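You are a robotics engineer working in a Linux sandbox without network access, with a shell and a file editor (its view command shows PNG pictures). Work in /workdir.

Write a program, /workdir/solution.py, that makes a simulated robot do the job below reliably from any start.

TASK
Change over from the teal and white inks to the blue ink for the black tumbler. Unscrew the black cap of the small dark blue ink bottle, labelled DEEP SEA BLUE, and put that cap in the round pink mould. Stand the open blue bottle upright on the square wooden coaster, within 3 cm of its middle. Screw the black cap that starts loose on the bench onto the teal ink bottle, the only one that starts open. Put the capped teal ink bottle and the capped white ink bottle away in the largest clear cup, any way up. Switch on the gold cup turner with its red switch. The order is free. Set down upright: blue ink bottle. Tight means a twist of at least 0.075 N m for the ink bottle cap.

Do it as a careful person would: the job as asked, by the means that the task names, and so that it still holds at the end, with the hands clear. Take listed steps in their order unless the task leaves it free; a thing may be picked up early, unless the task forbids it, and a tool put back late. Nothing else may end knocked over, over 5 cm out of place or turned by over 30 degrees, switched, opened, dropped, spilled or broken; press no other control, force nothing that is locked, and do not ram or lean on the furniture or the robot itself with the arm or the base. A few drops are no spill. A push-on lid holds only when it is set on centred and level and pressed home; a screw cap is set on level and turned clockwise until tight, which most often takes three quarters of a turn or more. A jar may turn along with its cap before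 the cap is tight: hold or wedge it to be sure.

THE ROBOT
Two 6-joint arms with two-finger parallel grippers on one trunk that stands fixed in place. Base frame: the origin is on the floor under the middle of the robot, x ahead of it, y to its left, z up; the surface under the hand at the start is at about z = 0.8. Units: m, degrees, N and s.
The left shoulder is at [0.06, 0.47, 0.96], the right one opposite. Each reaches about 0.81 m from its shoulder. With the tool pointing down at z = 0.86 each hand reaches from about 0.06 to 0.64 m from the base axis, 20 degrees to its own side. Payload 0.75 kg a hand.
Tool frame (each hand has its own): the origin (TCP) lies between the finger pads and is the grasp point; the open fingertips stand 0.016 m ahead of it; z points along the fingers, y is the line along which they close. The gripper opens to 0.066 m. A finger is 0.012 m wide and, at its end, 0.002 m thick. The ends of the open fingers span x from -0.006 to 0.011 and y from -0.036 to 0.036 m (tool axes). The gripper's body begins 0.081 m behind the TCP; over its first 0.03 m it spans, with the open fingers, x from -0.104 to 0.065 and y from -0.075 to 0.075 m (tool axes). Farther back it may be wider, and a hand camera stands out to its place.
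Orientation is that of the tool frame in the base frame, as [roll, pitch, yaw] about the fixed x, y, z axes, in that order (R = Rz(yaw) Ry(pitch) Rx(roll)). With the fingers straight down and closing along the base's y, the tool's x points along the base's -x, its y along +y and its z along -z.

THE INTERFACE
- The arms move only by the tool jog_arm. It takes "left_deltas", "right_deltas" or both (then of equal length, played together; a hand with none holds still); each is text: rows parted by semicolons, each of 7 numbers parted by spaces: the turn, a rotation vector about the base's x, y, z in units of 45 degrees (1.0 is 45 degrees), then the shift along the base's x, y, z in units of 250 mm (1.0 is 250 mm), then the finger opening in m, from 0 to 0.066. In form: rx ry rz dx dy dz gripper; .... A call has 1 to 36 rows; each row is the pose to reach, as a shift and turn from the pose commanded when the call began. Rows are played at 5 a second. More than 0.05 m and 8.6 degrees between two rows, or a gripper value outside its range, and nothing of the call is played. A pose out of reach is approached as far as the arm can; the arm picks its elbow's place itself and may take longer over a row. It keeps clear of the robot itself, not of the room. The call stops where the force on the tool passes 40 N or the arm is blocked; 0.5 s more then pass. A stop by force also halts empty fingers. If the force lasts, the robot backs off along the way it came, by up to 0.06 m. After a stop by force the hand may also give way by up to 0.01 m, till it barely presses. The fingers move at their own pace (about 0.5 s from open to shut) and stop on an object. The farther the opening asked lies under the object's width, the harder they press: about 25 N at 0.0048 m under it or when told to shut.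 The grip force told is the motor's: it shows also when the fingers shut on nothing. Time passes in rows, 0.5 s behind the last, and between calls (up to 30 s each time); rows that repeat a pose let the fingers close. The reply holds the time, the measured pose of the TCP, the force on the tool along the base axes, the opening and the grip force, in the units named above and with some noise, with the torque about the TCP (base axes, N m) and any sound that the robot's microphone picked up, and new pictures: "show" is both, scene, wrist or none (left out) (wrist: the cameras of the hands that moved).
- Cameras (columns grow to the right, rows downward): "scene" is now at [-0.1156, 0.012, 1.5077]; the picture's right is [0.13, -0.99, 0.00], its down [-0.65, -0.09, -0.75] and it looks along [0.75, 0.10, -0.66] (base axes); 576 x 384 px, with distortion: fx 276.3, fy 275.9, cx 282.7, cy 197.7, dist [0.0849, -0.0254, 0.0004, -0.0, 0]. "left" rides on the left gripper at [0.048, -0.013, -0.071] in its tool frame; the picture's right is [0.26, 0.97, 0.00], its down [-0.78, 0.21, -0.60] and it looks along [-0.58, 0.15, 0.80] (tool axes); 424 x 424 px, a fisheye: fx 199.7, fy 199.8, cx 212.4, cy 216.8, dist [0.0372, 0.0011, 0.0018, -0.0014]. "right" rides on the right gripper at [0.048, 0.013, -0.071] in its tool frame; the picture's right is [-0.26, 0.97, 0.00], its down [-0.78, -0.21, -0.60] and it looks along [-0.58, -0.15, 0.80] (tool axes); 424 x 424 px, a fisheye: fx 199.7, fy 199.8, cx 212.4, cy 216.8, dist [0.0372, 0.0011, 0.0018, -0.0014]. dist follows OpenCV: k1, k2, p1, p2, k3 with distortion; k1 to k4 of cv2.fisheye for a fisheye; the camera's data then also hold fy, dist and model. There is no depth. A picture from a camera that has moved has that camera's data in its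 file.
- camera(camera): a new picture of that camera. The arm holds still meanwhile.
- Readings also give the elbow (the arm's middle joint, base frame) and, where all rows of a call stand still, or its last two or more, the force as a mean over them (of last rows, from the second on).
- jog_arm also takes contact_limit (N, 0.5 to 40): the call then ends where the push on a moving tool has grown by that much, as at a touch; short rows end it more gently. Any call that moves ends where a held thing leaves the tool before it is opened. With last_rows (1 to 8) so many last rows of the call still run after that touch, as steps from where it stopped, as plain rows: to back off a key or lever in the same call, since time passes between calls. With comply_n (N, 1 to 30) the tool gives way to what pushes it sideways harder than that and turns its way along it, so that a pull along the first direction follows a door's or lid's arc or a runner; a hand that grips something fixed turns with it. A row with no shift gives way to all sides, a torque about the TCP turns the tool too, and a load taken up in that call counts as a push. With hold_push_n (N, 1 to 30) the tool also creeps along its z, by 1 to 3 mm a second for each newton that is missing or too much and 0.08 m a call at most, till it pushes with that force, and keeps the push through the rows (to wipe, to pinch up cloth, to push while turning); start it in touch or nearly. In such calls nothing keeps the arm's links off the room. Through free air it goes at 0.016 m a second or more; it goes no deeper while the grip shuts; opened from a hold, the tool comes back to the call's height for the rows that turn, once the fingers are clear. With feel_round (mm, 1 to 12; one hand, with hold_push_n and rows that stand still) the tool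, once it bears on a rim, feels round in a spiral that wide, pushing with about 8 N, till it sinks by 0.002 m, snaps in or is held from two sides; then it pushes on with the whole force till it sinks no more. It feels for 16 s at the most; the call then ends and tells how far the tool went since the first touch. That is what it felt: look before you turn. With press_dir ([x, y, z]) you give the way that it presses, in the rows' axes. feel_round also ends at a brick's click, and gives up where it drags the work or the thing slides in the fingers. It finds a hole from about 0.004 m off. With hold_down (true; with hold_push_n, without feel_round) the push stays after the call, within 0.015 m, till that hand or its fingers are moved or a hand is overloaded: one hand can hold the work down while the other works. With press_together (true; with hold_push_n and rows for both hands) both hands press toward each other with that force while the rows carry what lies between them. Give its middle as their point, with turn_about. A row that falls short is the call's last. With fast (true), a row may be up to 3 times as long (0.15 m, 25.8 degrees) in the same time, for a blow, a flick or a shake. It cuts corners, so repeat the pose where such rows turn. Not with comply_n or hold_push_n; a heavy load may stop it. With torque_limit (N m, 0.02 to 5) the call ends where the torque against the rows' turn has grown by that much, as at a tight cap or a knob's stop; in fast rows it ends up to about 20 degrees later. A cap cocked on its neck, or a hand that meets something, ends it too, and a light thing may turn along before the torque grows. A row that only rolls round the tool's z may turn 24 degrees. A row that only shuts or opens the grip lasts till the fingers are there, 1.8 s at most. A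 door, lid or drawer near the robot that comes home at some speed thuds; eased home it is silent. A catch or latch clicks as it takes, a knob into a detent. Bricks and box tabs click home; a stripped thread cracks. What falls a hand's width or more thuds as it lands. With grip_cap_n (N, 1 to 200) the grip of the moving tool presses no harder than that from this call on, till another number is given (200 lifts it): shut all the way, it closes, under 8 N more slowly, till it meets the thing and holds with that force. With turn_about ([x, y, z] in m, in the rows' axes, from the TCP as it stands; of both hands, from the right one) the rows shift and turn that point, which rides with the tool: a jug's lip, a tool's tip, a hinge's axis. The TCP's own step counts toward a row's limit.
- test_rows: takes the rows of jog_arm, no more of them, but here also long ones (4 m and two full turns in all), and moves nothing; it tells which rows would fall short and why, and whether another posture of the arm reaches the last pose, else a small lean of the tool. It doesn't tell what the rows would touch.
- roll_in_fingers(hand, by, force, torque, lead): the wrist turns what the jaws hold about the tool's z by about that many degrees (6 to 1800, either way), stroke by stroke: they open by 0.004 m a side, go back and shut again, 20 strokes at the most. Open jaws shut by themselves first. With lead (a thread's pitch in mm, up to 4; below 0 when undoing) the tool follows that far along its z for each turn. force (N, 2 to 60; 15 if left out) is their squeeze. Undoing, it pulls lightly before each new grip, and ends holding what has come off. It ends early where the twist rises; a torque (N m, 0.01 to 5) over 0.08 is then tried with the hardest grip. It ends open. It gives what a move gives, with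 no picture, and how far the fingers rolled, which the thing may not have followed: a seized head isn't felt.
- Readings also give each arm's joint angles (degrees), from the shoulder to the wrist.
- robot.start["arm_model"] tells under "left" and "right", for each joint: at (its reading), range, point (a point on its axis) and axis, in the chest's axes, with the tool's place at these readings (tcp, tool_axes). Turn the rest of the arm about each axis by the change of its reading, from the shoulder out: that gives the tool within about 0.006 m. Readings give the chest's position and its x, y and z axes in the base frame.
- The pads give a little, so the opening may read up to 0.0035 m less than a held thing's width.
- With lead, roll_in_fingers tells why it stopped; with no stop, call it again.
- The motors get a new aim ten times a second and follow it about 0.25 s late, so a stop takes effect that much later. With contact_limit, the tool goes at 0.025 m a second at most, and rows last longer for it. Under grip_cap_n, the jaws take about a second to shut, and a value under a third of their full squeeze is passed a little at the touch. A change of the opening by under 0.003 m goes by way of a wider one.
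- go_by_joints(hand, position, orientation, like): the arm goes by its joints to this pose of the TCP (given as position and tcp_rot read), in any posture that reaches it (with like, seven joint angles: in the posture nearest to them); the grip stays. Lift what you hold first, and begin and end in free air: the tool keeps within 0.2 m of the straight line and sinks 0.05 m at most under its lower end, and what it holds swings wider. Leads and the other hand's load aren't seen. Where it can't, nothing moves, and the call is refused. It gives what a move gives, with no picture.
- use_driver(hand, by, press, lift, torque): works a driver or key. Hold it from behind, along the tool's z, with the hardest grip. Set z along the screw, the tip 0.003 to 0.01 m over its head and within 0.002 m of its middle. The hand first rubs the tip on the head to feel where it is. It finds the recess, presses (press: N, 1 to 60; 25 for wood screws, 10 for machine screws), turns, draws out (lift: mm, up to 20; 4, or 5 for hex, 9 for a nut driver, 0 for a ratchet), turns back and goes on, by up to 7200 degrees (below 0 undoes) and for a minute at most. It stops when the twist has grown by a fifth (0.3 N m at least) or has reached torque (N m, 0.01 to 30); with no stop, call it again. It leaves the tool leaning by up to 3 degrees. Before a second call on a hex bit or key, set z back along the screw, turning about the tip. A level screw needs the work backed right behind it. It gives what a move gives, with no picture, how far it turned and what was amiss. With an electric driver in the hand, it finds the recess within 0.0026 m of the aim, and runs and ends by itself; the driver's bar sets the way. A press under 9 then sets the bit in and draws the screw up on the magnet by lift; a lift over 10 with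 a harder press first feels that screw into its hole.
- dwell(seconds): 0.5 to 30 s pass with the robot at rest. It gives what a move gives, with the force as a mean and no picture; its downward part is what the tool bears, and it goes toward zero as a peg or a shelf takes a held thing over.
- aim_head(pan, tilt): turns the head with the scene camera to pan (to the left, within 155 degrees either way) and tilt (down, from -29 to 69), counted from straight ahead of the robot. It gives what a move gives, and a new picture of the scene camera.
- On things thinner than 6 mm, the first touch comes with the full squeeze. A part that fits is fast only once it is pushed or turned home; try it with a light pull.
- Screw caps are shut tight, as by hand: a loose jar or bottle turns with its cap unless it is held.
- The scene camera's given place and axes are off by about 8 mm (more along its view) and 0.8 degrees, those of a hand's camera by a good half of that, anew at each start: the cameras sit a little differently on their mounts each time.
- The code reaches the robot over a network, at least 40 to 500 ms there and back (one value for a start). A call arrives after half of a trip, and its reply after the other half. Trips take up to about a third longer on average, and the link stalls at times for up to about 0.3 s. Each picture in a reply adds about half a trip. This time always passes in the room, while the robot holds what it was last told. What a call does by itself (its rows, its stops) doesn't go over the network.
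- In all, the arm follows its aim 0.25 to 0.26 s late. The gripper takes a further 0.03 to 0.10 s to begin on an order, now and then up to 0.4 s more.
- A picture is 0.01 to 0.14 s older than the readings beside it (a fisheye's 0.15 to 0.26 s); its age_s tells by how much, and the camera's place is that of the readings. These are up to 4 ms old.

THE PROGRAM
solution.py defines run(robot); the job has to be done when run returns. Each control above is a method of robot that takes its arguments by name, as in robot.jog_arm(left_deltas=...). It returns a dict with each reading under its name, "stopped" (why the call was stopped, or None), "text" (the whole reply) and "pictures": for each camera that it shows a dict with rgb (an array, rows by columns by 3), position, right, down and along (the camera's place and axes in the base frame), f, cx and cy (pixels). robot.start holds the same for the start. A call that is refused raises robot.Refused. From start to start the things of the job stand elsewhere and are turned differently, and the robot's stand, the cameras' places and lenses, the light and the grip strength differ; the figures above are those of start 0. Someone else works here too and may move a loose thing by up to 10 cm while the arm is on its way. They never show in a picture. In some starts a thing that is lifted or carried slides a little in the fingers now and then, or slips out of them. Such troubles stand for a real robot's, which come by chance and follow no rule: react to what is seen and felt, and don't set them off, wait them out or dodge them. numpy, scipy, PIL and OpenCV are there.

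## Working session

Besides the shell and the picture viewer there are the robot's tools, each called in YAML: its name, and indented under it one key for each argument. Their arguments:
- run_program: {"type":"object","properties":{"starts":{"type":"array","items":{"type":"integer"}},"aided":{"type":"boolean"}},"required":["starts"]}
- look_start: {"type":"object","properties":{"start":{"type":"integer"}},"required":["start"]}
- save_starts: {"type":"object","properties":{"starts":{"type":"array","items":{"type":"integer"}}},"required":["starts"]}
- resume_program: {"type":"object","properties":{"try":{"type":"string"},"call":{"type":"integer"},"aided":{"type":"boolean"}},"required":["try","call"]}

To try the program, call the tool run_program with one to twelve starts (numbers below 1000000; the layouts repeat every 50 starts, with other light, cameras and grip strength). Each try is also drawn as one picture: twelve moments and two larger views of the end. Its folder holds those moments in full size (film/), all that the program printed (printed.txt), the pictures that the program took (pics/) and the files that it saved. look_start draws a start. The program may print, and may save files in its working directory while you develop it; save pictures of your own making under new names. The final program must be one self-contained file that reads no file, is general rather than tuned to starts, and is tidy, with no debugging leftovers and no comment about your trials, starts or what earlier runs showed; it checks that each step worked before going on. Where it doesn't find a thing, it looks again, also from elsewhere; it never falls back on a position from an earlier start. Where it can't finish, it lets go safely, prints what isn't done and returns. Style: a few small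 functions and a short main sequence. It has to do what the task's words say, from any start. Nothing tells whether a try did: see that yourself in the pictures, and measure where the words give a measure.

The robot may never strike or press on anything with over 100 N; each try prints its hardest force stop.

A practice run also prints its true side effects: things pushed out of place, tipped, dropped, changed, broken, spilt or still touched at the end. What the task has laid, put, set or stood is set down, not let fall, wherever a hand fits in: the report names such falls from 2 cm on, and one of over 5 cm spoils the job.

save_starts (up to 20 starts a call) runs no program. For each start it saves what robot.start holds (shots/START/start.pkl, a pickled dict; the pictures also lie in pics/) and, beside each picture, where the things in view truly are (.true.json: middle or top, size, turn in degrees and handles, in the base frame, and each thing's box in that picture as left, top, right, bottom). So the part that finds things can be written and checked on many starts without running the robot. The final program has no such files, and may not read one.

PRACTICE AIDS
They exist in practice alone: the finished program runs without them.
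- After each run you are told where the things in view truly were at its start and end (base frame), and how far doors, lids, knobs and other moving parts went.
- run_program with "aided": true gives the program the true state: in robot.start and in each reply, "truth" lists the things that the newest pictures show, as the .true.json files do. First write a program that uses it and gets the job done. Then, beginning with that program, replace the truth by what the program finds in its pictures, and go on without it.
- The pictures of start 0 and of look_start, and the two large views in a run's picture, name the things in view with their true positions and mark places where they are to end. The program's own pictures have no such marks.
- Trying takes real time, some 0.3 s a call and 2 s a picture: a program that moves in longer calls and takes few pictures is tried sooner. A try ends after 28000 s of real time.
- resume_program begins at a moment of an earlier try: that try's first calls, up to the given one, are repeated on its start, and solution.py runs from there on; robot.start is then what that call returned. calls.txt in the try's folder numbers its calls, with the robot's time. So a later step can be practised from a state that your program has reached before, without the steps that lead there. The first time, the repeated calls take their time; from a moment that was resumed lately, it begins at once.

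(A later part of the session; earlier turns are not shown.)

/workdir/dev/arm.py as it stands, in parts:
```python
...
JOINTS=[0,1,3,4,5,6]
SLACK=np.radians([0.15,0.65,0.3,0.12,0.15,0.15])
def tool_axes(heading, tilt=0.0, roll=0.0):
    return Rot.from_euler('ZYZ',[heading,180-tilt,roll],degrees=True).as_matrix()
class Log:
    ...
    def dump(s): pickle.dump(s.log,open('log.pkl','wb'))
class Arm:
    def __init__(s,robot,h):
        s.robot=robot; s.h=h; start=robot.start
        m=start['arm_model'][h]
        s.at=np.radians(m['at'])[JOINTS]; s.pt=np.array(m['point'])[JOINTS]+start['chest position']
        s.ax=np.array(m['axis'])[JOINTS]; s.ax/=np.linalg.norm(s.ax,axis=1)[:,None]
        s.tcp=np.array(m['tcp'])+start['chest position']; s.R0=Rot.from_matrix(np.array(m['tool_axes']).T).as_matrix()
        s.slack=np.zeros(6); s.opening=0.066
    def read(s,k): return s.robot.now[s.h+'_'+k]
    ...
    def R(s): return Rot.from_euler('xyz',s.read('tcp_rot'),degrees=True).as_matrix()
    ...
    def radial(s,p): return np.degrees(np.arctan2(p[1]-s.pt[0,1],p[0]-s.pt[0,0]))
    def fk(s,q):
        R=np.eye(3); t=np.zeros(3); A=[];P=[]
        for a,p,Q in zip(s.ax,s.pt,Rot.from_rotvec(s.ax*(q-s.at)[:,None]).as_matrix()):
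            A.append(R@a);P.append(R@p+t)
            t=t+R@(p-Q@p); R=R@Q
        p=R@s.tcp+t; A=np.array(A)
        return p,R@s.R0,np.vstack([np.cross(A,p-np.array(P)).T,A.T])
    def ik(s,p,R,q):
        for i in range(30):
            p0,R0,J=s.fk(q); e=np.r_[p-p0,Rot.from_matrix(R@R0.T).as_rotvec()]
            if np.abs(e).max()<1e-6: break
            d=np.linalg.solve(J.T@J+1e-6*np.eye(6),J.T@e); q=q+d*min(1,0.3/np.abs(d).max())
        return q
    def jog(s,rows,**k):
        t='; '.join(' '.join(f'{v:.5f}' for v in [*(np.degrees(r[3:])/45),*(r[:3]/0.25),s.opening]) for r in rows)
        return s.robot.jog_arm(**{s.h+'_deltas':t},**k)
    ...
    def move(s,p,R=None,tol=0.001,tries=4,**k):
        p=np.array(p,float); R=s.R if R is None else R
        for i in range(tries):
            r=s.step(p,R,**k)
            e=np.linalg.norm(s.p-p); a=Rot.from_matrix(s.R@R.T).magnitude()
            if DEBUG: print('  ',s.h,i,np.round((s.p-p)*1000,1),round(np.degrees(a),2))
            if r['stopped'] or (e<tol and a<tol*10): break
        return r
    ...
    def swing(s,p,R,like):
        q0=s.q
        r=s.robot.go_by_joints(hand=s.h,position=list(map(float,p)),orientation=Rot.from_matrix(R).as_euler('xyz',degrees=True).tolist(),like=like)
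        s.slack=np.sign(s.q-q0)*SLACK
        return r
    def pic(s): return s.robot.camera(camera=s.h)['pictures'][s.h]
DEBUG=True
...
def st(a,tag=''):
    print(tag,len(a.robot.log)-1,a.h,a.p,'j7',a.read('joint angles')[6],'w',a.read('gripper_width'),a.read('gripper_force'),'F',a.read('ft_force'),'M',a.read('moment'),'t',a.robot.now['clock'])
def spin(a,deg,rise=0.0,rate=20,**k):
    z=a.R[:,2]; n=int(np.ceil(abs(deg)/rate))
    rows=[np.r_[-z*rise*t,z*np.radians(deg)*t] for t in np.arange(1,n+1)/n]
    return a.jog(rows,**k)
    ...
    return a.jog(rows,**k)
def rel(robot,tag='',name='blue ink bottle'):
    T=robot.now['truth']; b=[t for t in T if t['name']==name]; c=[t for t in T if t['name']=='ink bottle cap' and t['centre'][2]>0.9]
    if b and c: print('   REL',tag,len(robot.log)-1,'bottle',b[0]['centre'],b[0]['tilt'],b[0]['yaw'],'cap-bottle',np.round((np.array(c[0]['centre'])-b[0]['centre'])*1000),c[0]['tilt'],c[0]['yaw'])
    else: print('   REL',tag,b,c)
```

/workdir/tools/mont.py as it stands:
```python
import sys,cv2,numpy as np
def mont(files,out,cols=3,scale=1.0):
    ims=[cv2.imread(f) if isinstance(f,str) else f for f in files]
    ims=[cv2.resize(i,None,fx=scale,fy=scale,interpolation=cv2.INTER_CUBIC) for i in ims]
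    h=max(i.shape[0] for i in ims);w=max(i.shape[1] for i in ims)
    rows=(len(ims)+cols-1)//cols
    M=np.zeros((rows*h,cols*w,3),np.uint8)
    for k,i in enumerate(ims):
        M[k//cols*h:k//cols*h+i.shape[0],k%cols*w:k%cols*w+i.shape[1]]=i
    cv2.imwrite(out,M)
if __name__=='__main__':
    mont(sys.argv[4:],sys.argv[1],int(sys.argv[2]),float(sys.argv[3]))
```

resume_program:
  try: "runs/008_start2"
  call: 36
  aided: true

```text
start 2: the program ran to its end; ended at 79 s after 16 calls; force stops 0; side effects: ink deep sea blue is still touched; ink deep sea blue/cap is still touched; picture: runs/009_start2/film.png
truly, at the start (base frame, m): blue ink bottle middle [0.3, -0.1, 0.843], turned -90.0 degrees; coaster mould middle [0.255, -0.237, 0.807], turned -176.0 degrees; wooden coaster middle [0.414, -0.278, 0.806], turned 74.0 degrees; teal ink bottle middle [0.444, 0.056, 0.843], turned 59.0 degrees; large mixing cup middle [0.401, 0.185, 0.845], turned -41.0 degrees; white ink bottle middle [0.3, 0.25, 0.843], turned -90.0 degrees; turner switch middle [0.65, 0.254, 0.941], turned to -12.0 degrees (shut -12.0, open 12.0); ink bottle cap middle [0.3, 0.25, 0.873], turned -90.0 degrees; ink bottle cap middle [0.32, 0.13, 0.817], turned -90.0 degrees; ink bottle cap middle [0.596, -0.479, 0.873], turned -91.0 degrees; ink bottle cap middle [0.596, -0.429, 0.873], turned -69.0 degrees; ink bottle cap middle [0.597, -0.373, 0.873], turned -89.0 degrees; ink bottle cap middle [0.3, -0.1, 0.873], turned -90.0 degrees; mixing cup middle [0.515, 0.37, 0.833], turned -94.0 degrees; yellow ink bottle middle [0.596, -0.479, 0.843], turned -91.0 degrees; orange ink bottle middle [0.596, -0.429, 0.843], turned -69.0 degrees
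truly, at the end (base frame, m): blue ink bottle middle [0.279, -0.108, 1.025], turned -87.0 degrees; coaster mould middle [0.255, -0.237, 0.807], turned -176.0 degrees; wooden coaster middle [0.414, -0.278, 0.806], turned 74.0 degrees; teal ink bottle middle [0.444, 0.056, 0.843], turned 59.0 degrees; large mixing cup middle [0.401, 0.185, 0.845], turned -41.0 degrees; white ink bottle middle [0.3, 0.25, 0.843], turned -90.0 degrees; turner switch middle [0.65, 0.254, 0.941], turned to -12.0 degrees (shut -12.0, open 12.0); ink bottle cap middle [0.282, -0.109, 1.117], turned -141.0 degrees; ink bottle cap middle [0.32, 0.13, 0.817], turned -90.0 degrees; black tumbler middle [0.65, -0.065, 0.895], turned 90.0 degrees; turner arm middle [0.65, 0.045, 0.896], turned 90.0 degrees; ink bottle cap middle [0.597, -0.373, 0.873], turned -89.0 degrees; parchment sheet middle [0.665, -0.111, 0.801], its own corners [[0.502, 0.072, 0.8], [0.524, -0.312, 0.805], [0.829, -0.294, 0.805], [0.806, 0.09, 0.8]], 100% lying open; red ink bottle middle [0.597, -0.373, 0.843], turned -89.0 degrees
truly, parts that move: turner switch turns from -12 (shut) to 12 (open) degrees: -12 at the start, -12 to -12 on the way, -12 at the end
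8, -9.0] M [0.27, -0.29, -0.04] t 57.2
   REL  1 bottle [0.282, -0.107, 1.026] 8 -87.0 cap-bottle [ 1. -4. 32.] 8 -112.0
wound 4 right [ 0.2793 -0.102   1.0616] j7 160.7 w 0.0396 0.0 F [0.6, 0.1, -7.6] M [0.39, -0.16, -0.01] t 64.0
   REL  4 bottle [0.281, -0.107, 1.026] 8 -87.0 cap-bottle [ 2. -5. 32.] 8 -112.0
shut 5 right [ 0.2808 -0.103   1.0624] j7 160.7 w 0.0205 27.2 F [-0.9, -2.7, -5.0] M [0.32, -0.18, -0.01] t 65.6
 5 left [ 0.2795 -0.1083  1.0086] j7 -0.3 w 0.0236 27.4 F [-1.8, 3.4, 2.7] M [0.36, 0.07, -0.06] t 65.6
   REL  5 bottle [0.279, -0.108, 1.026] 8 -87.0 cap-bottle [ 1. -4. 32.] 7 -111.0
turn 6 right [ 0.2791 -0.1048  1.074 ] j7 106.9 w 0.0199 26.3 F [-6.4, -10.2, -10.0] M [0.28, -0.33, -0.06] t 66.9
   REL  6 bottle [0.278, -0.108, 1.027] 7 -87.0 cap-bottle [ 1. -6. 42.] 13 -54.0
turn 7 right [ 0.2792 -0.1055  1.0843] j7 52.7 w 0.0199 27.2 F [-11.0, -17.6, -11.2] M [0.28, -0.37, -0.08] t 68.3
   REL  7 bottle [0.279, -0.108, 1.026] 7 -87.0 cap-bottle [ 1. -6. 54.] 20 2.0
turn 8 right [ 0.2799 -0.1059  1.0866] j7 -1.6 w 0.0199 27.6 F [-8.2, -13.3, -8.0] M [0.25, -0.17, -0.07] t 69.6
   REL  8 bottle [0.278, -0.108, 1.026] 7 -87.0 cap-bottle [ 3. -5. 56.] 22 58.0
turn 9 right [ 0.2795 -0.1056  1.0897] j7 -55.2 w 0.0199 27.0 F [-11.5, -17.6, -11.6] M [0.3, -0.29, -0.12] t 71.0
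   REL  9 bottle [0.278, -0.108, 1.026] 7 -87.0 cap-bottle [ 1. -4. 59.] 19 112.0
turn 10 right [ 0.2788 -0.1043  1.0933] j7 -109.6 w 0.0199 27.2 F [-12.0, -16.8, -11.4] M [0.26, -0.29, -0.07] t 72.4
   REL  10 bottle [0.279, -0.108, 1.026] 8 -87.0 cap-bottle [-2. -3. 64.] 12 165.0
turn 11 right [ 0.2792 -0.104   1.096 ] j7 -163.4 w 0.0199 27.4 F [-8.8, -12.7, -7.5] M [0.1, -0.19, -0.07] t 73.9
   REL  11 bottle [0.279, -0.108, 1.026] 8 -87.0 cap-bottle [-2. -5. 67.] 3 -142.0
   REL 660 12 bottle [0.279, -0.108, 1.026] 8 -87.0 cap-bottle [-2. -5. 67.] 3 -141.0
lift 13 right [ 0.2815 -0.1015  1.0977] j7 -163.5 w 0.0199 27.2 F [-13.3, -20.2, -13.4] M [0.31, -0.34, -0.07] t 76.0
 13 left [ 0.2794 -0.1084  1.0079] j7 -0.3 w 0.0236 27.0 F [-0.9, 1.8, 1.0] M [-0.14, -0.13, -0.01] t 76.0
   REL  13 bottle [0.279, -0.108, 1.025] 8 -87.0 cap-bottle [ 0. -3. 69.] 4 -141.0
lift 14 right [ 0.2833 -0.0983  1.1207] j7 -162.1 w 0.0199 27.6 F [-15.6, -21.7, -16.5] M [0.27, -0.33, -0.08] t 78.6
 14 left [ 0.2796 -0.1083  1.0077] j7 -0.3 w 0.0236 26.9 F [-1.5, 2.6, 1.9] M [-0.1, -0.14, -0.05] t 78.6
   REL lift 15 bottle [0.279, -0.108, 1.025] 8 -87.0 cap-bottle [ 3. -1. 92.] 5 -141.0
```

```bash
cd /workdir; cat > tools/fric3.py <<'E'
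import sys
exec(open('dev/arm.py').read())
np.set_printoptions(formatter={'float':lambda x:'%6.2f'%x})
def load(spec):
    L=[]
    for i,s in enumerate(spec):
        run,_,n=s.partition(':'); l=pickle.load(open(f'runs/{run}/log.pkl','rb'))
        if i==0: L.append(l[0])
        L+=l[1:]
        if n: L=L[:int(n)+1]
    return L
if __name__=='__main__':
  h=sys.argv[1]; L=load(sys.argv[2:])
  class F: start=L[0][2]; now=dict(L[0][2])
  a=Arm(F,h); pc=a.p; Rc=tool_axes(0); qp=qcp=a.q
  for i,(n,k,r) in enumerate(L):
    F.now.update(r)
    if h+'_deltas' in k:
        v=np.array(k[h+'_deltas'].split(';')[-1].split(),float)
        pc=pc+v[3:6]*.25;Rc=Rot.from_rotvec(v[:3]*45,degrees=True).as_matrix()@Rc
    elif n=='go_by_joints' and k['hand']==h:
        pc=np.array(k['position']);Rc=Rot.from_euler('xyz',k['orientation'],degrees=True).as_matrix()
    else: continue
    q=a.q; qc=a.ik(pc,Rc,q); s=[1,2,4]
    J=a.fk(q)[2]; tau=J[:3].T@np.array(a.read('ft_force'))
    print('%2d'%i,'dc',np.degrees(qc-qcp)[s],'dq',np.degrees(q-qp)[s],'e',np.degrees(qc-q)[:5],'tau',tau[s]); qp=q;qcp=qc
E
python3 tools/fric3.py right 006_start2:21 007_start2:28 008_start2:36 009_start2
```

```text
 1 dc [ 39.05  -1.93 -37.72] dq [ 38.67  -0.92 -37.35] e [ -0.00   0.38  -1.01   0.17  -0.37] tau [  1.22   5.11   3.13]
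 2 dc [ -0.55  -1.11   0.31] dq [  0.04  -1.18   0.04] e [ -0.30  -0.21  -0.95   0.33  -0.09] tau [  2.44   4.80   2.36]
 3 dc [ -0.73   0.59   0.29] dq [  0.00  -0.01   0.00] e [ -0.30  -0.94  -0.35   0.33   0.20] tau [ -0.19  -2.66  -1.85]
 4 dc [ -0.07   0.08   0.29] dq [ -0.01   0.04   0.07] e [ -0.21  -1.00  -0.31   0.32   0.41] tau [ -0.22  -3.37  -2.36]
 6 dc [  5.03   5.38  -9.21] dq [  3.84   4.97  -8.41] e [  0.02   0.19   0.10   0.23  -0.39] tau [ -3.17  -2.82  -0.63]
 7 dc [  0.14   0.03  -0.37] dq [  0.02   0.39  -0.61] e [  0.01   0.31  -0.26   0.10  -0.14] tau [ -1.73  -0.65   0.28]
 8 dc [  0.11  -0.60   0.30] dq [  0.30  -0.15   0.15] e [ -0.04   0.12  -0.71   0.10   0.01] tau [  1.74   5.71   3.26]
 9 dc [ -1.28  -0.21   0.08] dq [ -0.03  -0.02   0.05] e [ -0.23  -1.13  -0.90   0.10   0.04] tau [  1.36  -0.22  -0.73]
11 dc [  0.00  -0.00   0.00] dq [ -0.07  -0.03   0.00] e [ -0.08  -1.06  -0.87  -0.01   0.04] tau [  0.02  -0.50  -0.36]
13 dc [ -3.78  -5.57   9.15] dq [ -2.59  -5.75   9.03] e [ -0.06  -2.25  -0.70   0.08   0.16] tau [  4.00   2.62   0.04]
14 dc [ -1.46   0.51   0.05] dq [ -1.65  -0.02   0.07] e [ -0.35  -2.06  -0.17   0.33   0.14] tau [  0.62  -3.83  -3.10]
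15 dc [  1.20   0.77  -0.33] dq [ -0.02   0.79  -0.17] e [ -0.32  -0.83  -0.19   0.11  -0.02] tau [ -1.44  -4.04  -2.26]
17 dc [ -5.84 -18.79  23.18] dq [ -4.85 -18.13  22.98] e [ -0.01  -1.82  -0.85  -0.01   0.18] tau [  3.74   2.83   0.20]
18 dc [ -0.23   0.62  -0.30] dq [ -0.08   0.02  -0.04] e [  0.03  -1.97  -0.25  -0.11  -0.09] tau [  1.43  -1.62  -2.14]
19 dc [ -0.15   0.55  -0.20] dq [ -0.21   0.05  -0.04] e [  0.07  -1.91   0.24   0.08  -0.24] tau [ -0.62  -5.11  -3.82]
20 dc [  1.22   0.61  -0.20] dq [ -0.08   1.03  -0.35] e [  0.14  -0.61  -0.18   0.03  -0.09] tau [ -1.43  -3.97  -2.41]
29 dc [ -0.00   0.00  -0.00] dq [ -0.01   0.13   0.18] e [  0.03  -0.60  -0.32   0.13  -0.27] tau [  1.96   3.45   1.68]
30 dc [  1.72  -2.47   2.96] dq [  1.42  -2.84   3.36] e [ -0.27  -0.29   0.05   0.17  -0.68] tau [  2.30   6.22   3.78]
31 dc [ -0.00   0.00   0.00] dq [  0.22  -0.20   0.18] e [ -0.07  -0.51   0.25   0.21  -0.86] tau [ -0.92   1.55   1.81]
32 dc [  0.91  -1.30   1.61] dq [  0.62  -0.89   0.71] e [ -0.08  -0.22  -0.16   0.55   0.04] tau [ -0.50   3.67   3.33]
33 dc [  0.65  -0.92   1.14] dq [  0.26  -0.39   0.55] e [ -0.13   0.17  -0.69   0.13   0.64] tau [ -0.40   2.27   2.12]
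34 dc [  0.02  -0.03   0.01] dq [  0.32  -0.65   0.80] e [  0.01  -0.14  -0.07  -0.16  -0.16] tau [ -0.69   2.70   2.65]
35 dc [  0.12  -0.17   0.16] dq [  0.02  -0.15   0.78] e [  0.31  -0.04  -0.08   0.60  -0.78] tau [ -1.54   2.88   3.30]
37 dc [  0.00  -0.00   0.00] dq [  0.44  -0.39   0.13] e [  0.30  -0.48   0.31  -0.15  -0.91] tau [  1.87   5.77   3.72]
38 dc [  0.08  -0.10   0.13] dq [  1.33  -0.59   0.28] e [ -0.06  -1.73   0.79  -0.20  -1.06] tau [ -0.98  -3.91  -2.71]
39 dc [ -0.90  -1.06   1.17] dq [ -0.06  -0.30   0.71] e [ -0.23  -2.56   0.03  -0.08  -0.59] tau [  3.23   1.85  -0.36]
40 dc [ -0.20  -0.42   0.30] dq [ -0.09  -0.69   0.70] e [ -0.26  -2.67   0.30   0.15  -1.00] tau [  3.30   2.04  -0.24]
41 dc [  0.00  -0.00   0.00] dq [ -0.05  -0.09   0.07] e [ -0.11  -2.63   0.39   0.35  -1.07] tau [  1.86   1.84   0.45]
42 dc [  1.51  -2.67   2.89] dq [ -0.12  -1.99   2.26] e [ -0.27  -0.99  -0.29   0.54  -0.45] tau [  2.89   4.58   2.18]
43 dc [  1.16  -2.19   2.26] dq [  0.09  -2.10   1.82] e [ -0.22   0.07  -0.39   0.53  -0.00] tau [  2.18   6.00   3.89]
44 dc [  0.70  -1.60   1.48] dq [  0.53  -1.20   1.19] e [ -0.04   0.24  -0.79   0.32   0.29] tau [  1.42   4.32   2.92]
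45 dc [  0.53  -1.37   1.16] dq [  0.67  -1.56   1.48] e [ -0.04   0.11  -0.60   0.09  -0.03] tau [  2.21   5.91   3.88]
46 dc [  0.50  -1.31   1.06] dq [  0.90  -2.01   1.68] e [ -0.19  -0.29   0.11  -0.08  -0.65] tau [  2.10   5.63   3.78]
47 dc [  0.56  -1.38   1.13] dq [  0.52  -1.28   1.02] e [ -0.30  -0.25   0.01   0.16  -0.54] tau [  1.10   3.87   2.85]
49 dc [  2.06  -3.50   2.70] dq [  2.24  -3.74   2.83] e [ -0.20  -0.44   0.25   0.06  -0.67] tau [  2.43   6.20   4.34]
50 dc [  4.75 -12.32   8.54] dq [  4.60 -12.13   8.29] e [ -0.08  -0.29   0.05  -0.26  -0.41] tau [  2.85   6.01   4.67]
```

```bash
cd /workdir; python3 - <<'E'
import cv2,sys,glob,numpy as np
sys.path.insert(0,'tools')
from mont import mont
fs=sorted(glob.glob('runs/009_start2/pics/*.png'))
fs=[f for f in fs if 'scene' not in f][-3:]
gam=lambda i:(255*(i/255.)**0.6).astype(np.uint8)
mont([gam(cv2.imread(f))[(190 if 'left' in f else 100):,90:324][:234] for f in fs],'view/a.png',3,2.5)
E
```

```text
(no output)
```

View /workdir/view/a.png

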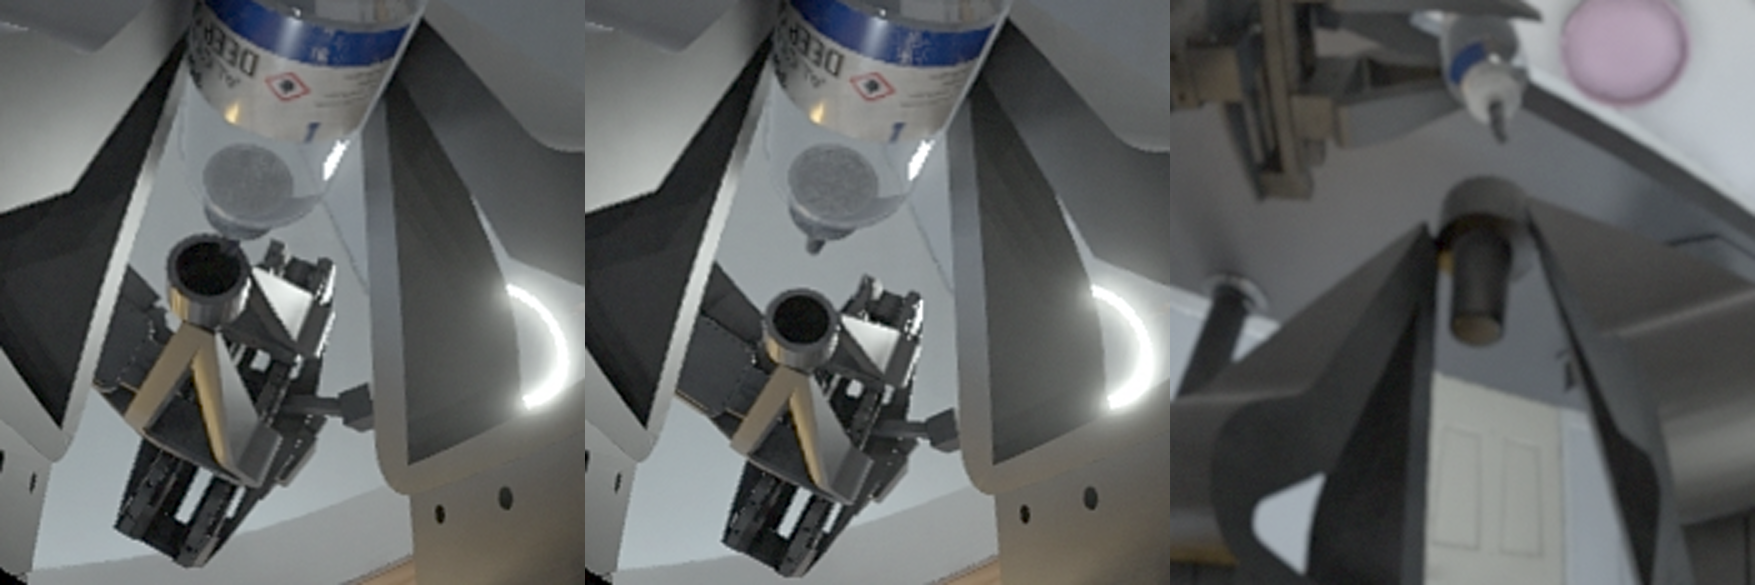

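```bash
cd /workdir; cat > dev/e7.py <<'E'
def run(robot):
    global DEBUG; DEBUG=False
    robot=Log(robot); L=Arm(robot,'left'); R=Arm(robot,'right'); R.opening=0; L.opening=0
    SLACK[1]=np.radians(1.0)
    try:
        P=R.p+[-0.001,-0.003,0]
        R.swing(P+[0,0,0.01],tool_axes(R.radial(P),0,-163),None) if False else None
        R.move(P+[0,0,-0.015],tries=2); st(R); rel(robot)
        for z in [0.03,0.04,0.05,0.055,0.06,0.065]:
            R.move(P+[0,0,-z],tries=1,pace=0.004); st(R,'down'); st(L); rel(robot)
        L.pic()
        for i in range(6):
            r=spin(R,54,torque_limit=0.15); st(R,'turn'); rel(robot)
            if r['stopped']: break
        L.pic(); st(L)
    finally: robot.dump()
E
cat dev/arm.py dev/e7.py > solution.py
```

```text
(no output)
```

resume_program:
  try: "runs/009_start2"
  call: 52
  aided: true

```text
start 2: the program ran to its end; ended at 103 s after 16 calls; force stops 0; side effects: ink deep sea blue is still touched; ink deep sea blue/cap is still touched; picture: runs/010_start2/film.png
truly, at the start (base frame, m): blue ink bottle middle [0.3, -0.1, 0.843], turned -90.0 degrees; coaster mould middle [0.255, -0.237, 0.807], turned -176.0 degrees; wooden coaster middle [0.414, -0.278, 0.806], turned 74.0 degrees; teal ink bottle middle [0.444, 0.056, 0.843], turned 59.0 degrees; large mixing cup middle [0.401, 0.185, 0.845], turned -41.0 degrees; white ink bottle middle [0.3, 0.25, 0.843], turned -90.0 degrees; turner switch middle [0.65, 0.254, 0.941], turned to -12.0 degrees (shut -12.0, open 12.0); ink bottle cap middle [0.3, 0.25, 0.873], turned -90.0 degrees; ink bottle cap middle [0.32, 0.13, 0.817], turned -90.0 degrees; ink bottle cap middle [0.596, -0.479, 0.873], turned -91.0 degrees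; ink bottle cap middle [0.596, -0.429, 0.873], turned -69.0 degrees; ink bottle cap middle [0.597, -0.373, 0.873], turned -89.0 degrees; ink bottle cap middle [0.3, -0.1, 0.873], turned -90.0 degrees; mixing cup middle [0.515, 0.37, 0.833], turned -94.0 degrees; yellow ink bottle middle [0.596, -0.479, 0.843], turned -91.0 degrees; orange ink bottle middle [0.596, -0.429, 0.843], turned -69.0 degrees
truly, at the end (base frame, m): blue ink bottle middle [0.277, -0.104, 1.009], turned -87.0 degrees; coaster mould middle [0.255, -0.237, 0.807], turned -176.0 degrees; wooden coaster middle [0.414, -0.278, 0.806], turned 74.0 degrees; teal ink bottle middle [0.444, 0.056, 0.843], turned 59.0 degrees; large mixing cup middle [0.401, 0.185, 0.845], turned -41.0 degrees; white ink bottle middle [0.3, 0.25, 0.843], turned -90.0 degrees; turner switch middle [0.65, 0.254, 0.941], turned to -12.0 degrees (shut -12.0, open 12.0); ink bottle cap middle [0.273, -0.111, 1.048], turned -98.0 degrees; black tumbler middle [0.65, -0.065, 0.895], turned 90.0 degrees; turner arm middle [0.65, 0.045, 0.896], turned 90.0 degrees; parchment sheet middle [0.665, -0.111, 0.801], its own corners [[0.502, 0.072, 0.8], [0.524, -0.312, 0.805], [0.829, -0.294, 0.805], [0.806, 0.09, 0.8]], 100% lying open; ink bottle cap middle [0.597, -0.373, 0.873], turned -89.0 degrees; red ink bottle middle [0.597, -0.373, 0.843], turned -89.0 degrees
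truly, parts that move: turner switch turns from -12 (shut) to 12 (open) degrees: -12 at the start, -12 to -12 on the way, -12 at the end
8 -87.0 cap-bottle [-1. -3. 54.] 5 -142.0
down 5 right [ 0.2815 -0.103   1.0735] j7 -163.8 w 0.02 26.7 F [13.9, 19.0, 11.1] M [-0.31, 0.34, 0.06] t 87.7
 5 left [ 0.2801 -0.108   1.0068] j7 -0.3 w 0.0236 26.8 F [-1.3, 1.6, -0.5] M [-0.24, -0.16, -0.05] t 87.7
   REL  5 bottle [0.28, -0.108, 1.024] 8 -87.0 cap-bottle [-1. -3. 46.] 4 -142.0
down 6 right [ 0.2826 -0.1034  1.0663] j7 -163.9 w 0.02 27.2 F [10.1, 12.1, 14.8] M [-0.34, 0.35, 0.02] t 89.3
 6 left [ 0.2801 -0.1081  1.0002] j7 -0.3 w 0.0236 27.0 F [-0.9, 0.7, 0.0] M [-0.34, -0.18, 0.01] t 89.3
   REL  6 bottle [0.28, -0.108, 1.018] 9 -87.0 cap-bottle [ 0. -3. 45.] 4 -142.0
down 7 right [ 0.2829 -0.1037  1.06  ] j7 -163.8 w 0.02 26.9 F [11.8, 14.4, 19.0] M [-0.43, 0.28, 0.05] t 90.8
 7 left [ 0.2796 -0.1078  0.9943] j7 -0.3 w 0.0236 26.9 F [0.4, 1.3, -0.1] M [-0.44, -0.23, -0.03] t 90.8
   REL  7 bottle [0.28, -0.108, 1.012] 9 -87.0 cap-bottle [ 0. -3. 45.] 4 -142.0
down 8 right [ 0.2821 -0.1025  1.0569] j7 -163.9 w 0.02 27.0 F [9.9, 10.4, 17.5] M [-0.39, 0.35, 0.05] t 92.4
 8 left [ 0.2795 -0.1078  0.9908] j7 -0.3 w 0.0236 27.1 F [-1.0, -0.1, 0.0] M [-0.19, -0.06, 0.02] t 92.4
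   REL  8 bottle [0.279, -0.108, 1.008] 10 -87.0 cap-bottle [ 0. -2. 46.] 4 -142.0
turn 10 right [ 0.2817 -0.1024  1.0555] j7 -110.1 w 0.02 27.1 F [-8.5, -13.3, -0.4] M [0.3, -0.28, 0.0] t 94.5
   REL  10 bottle [0.277, -0.109, 1.008] 10 -87.0 cap-bottle [ 2.  1. 44.] 13 165.0
turn 11 right [ 0.2839 -0.1033  1.0549] j7 -56.2 w 0.02 26.8 F [2.9, 0.1, 8.1] M [0.07, -0.09, 0.03] t 96.3
   REL  11 bottle [0.276, -0.108, 1.008] 9 -87.0 cap-bottle [ 7. -1. 43.] 21 112.0
turn 12 right [ 0.2841 -0.1036  1.0511] j7 -2.1 w 0.02 27.4 F [9.0, 9.0, 10.9] M [-0.4, 0.14, 0.13] t 98.1
   REL  12 bottle [0.276, -0.108, 1.008] 8 -87.0 cap-bottle [ 8. -2. 39.] 23 59.0
turn 13 right [ 0.2815 -0.1014  1.0507] j7 51.9 w 0.02 26.9 F [2.6, 2.5, 4.3] M [0.38, 0.04, 0.03] t 99.9
   REL  13 bottle [0.274, -0.106, 1.009] 4 -87.0 cap-bottle [ 8. -3. 37.] 25 5.0
turn 14 right [ 0.2795 -0.1009  1.0515] j7 105.4 w 0.018 27.3 F [-6.3, -11.0, -4.2] M [0.55, 0.01, 0.08] t 101.2
   REL  14 bottle [0.275, -0.105, 1.009] 2 -87.0 cap-bottle [ 4. -7. 36.] 24 -44.0
turn 15 right [ 0.2777 -0.1006  1.0531] j7 160.2 w 0.0178 26.8 F [-10.2, -13.9, -4.1] M [0.39, -0.18, -0.01] t 102.7
   REL  15 bottle [0.277, -0.104, 1.008] 1 -87.0 cap-bottle [-4. -7. 40.] 11 -98.0
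 16 left [ 0.2786 -0.1084  0.9908] j7 -0.2 w 0.0234 27.1 F [-0.1, 1.8, -0.3] M [0.32, 0.04, -0.09] t 102.7
```

```bash
head -22 /workdir/runs/010*/printed.txt
```

```text
 2 right [ 0.2832 -0.103   1.1071] j7 -163.0 w 0.02 27.3 F [16.1, 22.2, 13.4] M [-0.35, 0.23, 0.08] t 82.0
   REL  2 bottle [0.279, -0.108, 1.025] 8 -87.0 cap-bottle [ 2. -5. 79.] 5 -141.0
down 3 right [ 0.2818 -0.1031  1.0921] j7 -163.3 w 0.02 27.1 F [17.0, 21.7, 11.6] M [-0.26, 0.29, 0.05] t 84.2
 3 left [ 0.2798 -0.1083  1.0074] j7 -0.3 w 0.0236 26.7 F [-1.4, 2.2, 0.3] M [-0.03, -0.11, -0.04] t 84.2
   REL  3 bottle [0.279, -0.108, 1.025] 8 -87.0 cap-bottle [ 1. -4. 64.] 5 -141.0
down 4 right [ 0.2814 -0.1031  1.0821] j7 -163.5 w 0.02 27.3 F [15.8, 21.7, 10.3] M [-0.3, 0.29, 0.05] t 86.0
 4 left [ 0.28   -0.1081  1.007 ] j7 -0.3 w 0.0236 27.2 F [-0.9, 1.6, 1.0] M [-0.05, -0.07, -0.03] t 86.0
   REL  4 bottle [0.28, -0.108, 1.025] 8 -87.0 cap-bottle [-1. -3. 54.] 5 -142.0
down 5 right [ 0.2815 -0.103   1.0735] j7 -163.8 w 0.02 26.7 F [13.9, 19.0, 11.1] M [-0.31, 0.34, 0.06] t 87.7
 5 left [ 0.2801 -0.108   1.0068] j7 -0.3 w 0.0236 26.8 F [-1.3, 1.6, -0.5] M [-0.24, -0.16, -0.05] t 87.7
   REL  5 bottle [0.28, -0.108, 1.024] 8 -87.0 cap-bottle [-1. -3. 46.] 4 -142.0
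down 6 right [ 0.2826 -0.1034  1.0663] j7 -163.9 w 0.02 27.2 F [10.1, 12.1, 14.8] M [-0.34, 0.35, 0.02] t 89.3
 6 left [ 0.2801 -0.1081  1.0002] j7 -0.3 w 0.0236 27.0 F [-0.9, 0.7, 0.0] M [-0.34, -0.18, 0.01] t 89.3
   REL  6 bottle [0.28, -0.108, 1.018] 9 -87.0 cap-bottle [ 0. -3. 45.] 4 -142.0
down 7 right [ 0.2829 -0.1037  1.06  ] j7 -163.8 w 0.02 26.9 F [11.8, 14.4, 19.0] M [-0.43, 0.28, 0.05] t 90.8
 7 left [ 0.2796 -0.1078  0.9943] j7 -0.3 w 0.0236 26.9 F [0.4, 1.3, -0.1] M [-0.44, -0.23, -0.03] t 90.8
   REL  7 bottle [0.28, -0.108, 1.012] 9 -87.0 cap-bottle [ 0. -3. 45.] 4 -142.0
down 8 right [ 0.2821 -0.1025  1.0569] j7 -163.9 w 0.02 27.0 F [9.9, 10.4, 17.5] M [-0.39, 0.35, 0.05] t 92.4
 8 left [ 0.2795 -0.1078  0.9908] j7 -0.3 w 0.0236 27.1 F [-1.0, -0.1, 0.0] M [-0.19, -0.06, 0.02] t 92.4
   REL  8 bottle [0.279, -0.108, 1.008] 10 -87.0 cap-bottle [ 0. -2. 46.] 4 -142.0
turn 10 right [ 0.2817 -0.1024  1.0555] j7 -110.1 w 0.02 27.1 F [-8.5, -13.3, -0.4] M [0.3, -0.28, 0.0] t 94.5
   REL  10 bottle [0.277, -0.109, 1.008] 10 -87.0 cap-bottle [ 2.  1. 44.] 13 165.0
```

```bash
cd /workdir
python3 - <<'E'
s=open('dev/arm.py').read()
a=s.index("    def jog(s,rows"); b=s.index("    def pic(s)")
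new='''    def play(s,poses,**k):
        p0,R0=s.aim
        t='; '.join(' '.join(f'{v:.6f}' for v in [*(Rot.from_matrix(R@R0.T).as_rotvec(degrees=True)/45),*((p-p0)/0.25),s.opening]) for p,R in poses)
        r=s.robot.jog_arm(**{s.h+'_deltas':t},**k)
        s.aim=poses[-1]
        return r
    def step(s,p,R,pace=0.025,hold=2,relax=RELAX,**k):
        p0,R0,q0=s.p,s.R,s.q
        d=np.r_[p-p0,Rot.from_matrix(R@R0.T).as_rotvec()]
        n=int(min(33-hold,max(1,np.ceil(np.linalg.norm(d[:3])/pace),np.ceil(np.linalg.norm(d[3:])/(pace*4)))))
        poses=[];q=q0;way=np.zeros(6)
        for a in np.arange(1,n+1)/n:
            qn=s.ik(p0+a*d[:3],Rot.from_rotvec(a*d[3:]).as_matrix()@R0,q)
            way=np.clip((qn-q)/np.radians(0.05),-1,1); q=qn
            poses.append(s.fk(q+s.sag+way*s.slack)[:2])
        r=s.play(poses+poses[-1:]*hold+[s.fk(q+s.sag+way*s.slack*relax)[:2]],**k)
        miss=q-s.q
        if DEBUG>1: print('     dq',np.degrees(q-q0).round(2),'miss',np.degrees(miss).round(2),'slack',np.degrees(s.slack).round(2)[1:3],'sag',np.degrees(s.sag).round(2)[1:3])
        sure=(np.abs(way)==1)&(not r['stopped'])
        s.sag=s.sag+0.35*miss*sure
        s.slack=np.clip(s.slack+0.35*miss*way*sure,0.3*SLACK,2*SLACK)
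        return r
    def move(s,p,R=None,tol=0.001,tries=4,**k):
        p=np.array(p,float); R=s.R if R is None else R
        for i in range(tries):
            r=s.step(p,R,**k)
            e=np.linalg.norm(s.p-p); a=Rot.from_matrix(s.R@R.T).magnitude()
            if DEBUG: print('  ',s.h,i,np.round((s.p-p)*1000,1),round(np.degrees(a),2))
            if r['stopped'] or (e<tol and a<tol*10): break
        return r
    def grip(s,w,**k):
        s.opening=w
        return s.play([s.aim]*3,**k)
    def swing(s,p,R,like):
        r=s.robot.go_by_joints(hand=s.h,position=list(map(float,p)),orientation=Rot.from_matrix(R).as_euler('xyz',degrees=True).tolist(),like=like)
        s.aim=np.array(p,float),R
        return r
    def spin(s,deg,rise=0.0,rate=20,**k):
        p,R=s.aim; n=int(np.ceil(abs(deg)/rate))
        return s.play([(p+[0,0,rise*t],R@Rot.from_euler('z',deg*t,degrees=True).as_matrix()) for t in np.arange(1,n+1)/n],**k)
'''
s=s[:a]+new+s[b:]
s=s.replace("s.slack=np.zeros(6); s.opening=0.066","s.slack=SLACK.copy(); s.sag=SAG.copy(); s.opening=0.066; s.aim=s.p,s.R")
s=s.replace("SLACK=np.radians([0.15,0.65,0.3,0.12,0.15,0.15])","SLACK=np.radians([0.15,0.85,0.33,0.12,0.15,0.15]); SAG=np.radians([0,-0.6,-0.55,0,0,0]); RELAX=0.3")
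s=s[:s.index("def spin(a,deg")]+s[s.index("def rel(robot"):]
open('dev/arm.py','w').write(s)
E
cat > dev/e8.py <<'E'
def run(robot):
    global DEBUG; DEBUG=0
    robot=Log(robot); L=Arm(robot,'left'); R=Arm(robot,'right'); rng=np.random.default_rng(0)
    try:
        for a,P in ((R,np.array([0.33,-0.12,0.95])),(L,np.array([0.40,0.05,0.97]))):
            A=tool_axes(a.radial(P)); a.swing(P,A,[abs(a.radial(P)),20,0,80,0,80,0]); print('swing e',np.degrees(a.ik(*a.aim,a.q)-a.q))
            DEBUG=2
            for d in [(0,0,.03),(0,0,-.03),(0,0,-.005),(.002,0,0),(0,.002,0),(-.001,0,0),(0,-.001,0),(0,0,-.002),(0,0,.005),(0,0,-.005),(.01,0,0),(-.003,.003,0),(0,0,.015),(0,0,-.015),(-.001,.001,0),(.001,.001,0)]:
                P=P+d; a.move(P,A,tries=1,pace=0.01)
            p=a.p; robot.dwell(seconds=3); print('creep',(a.p-p)*1000)
            a.spin(160); print('spin',(a.p-p)*1000); a.spin(-320); print('spin',(a.p-p)*1000); a.spin(160);print('spin',(a.p-p)*1000)
            DEBUG=0
            a.move(P+[-0.05,0.15*np.sign(a.pt[0,1]),0.1],A,tries=1)
    finally: robot.dump()
E
cat dev/arm.py dev/e8.py > solution.py
```

```text
(no output)
```

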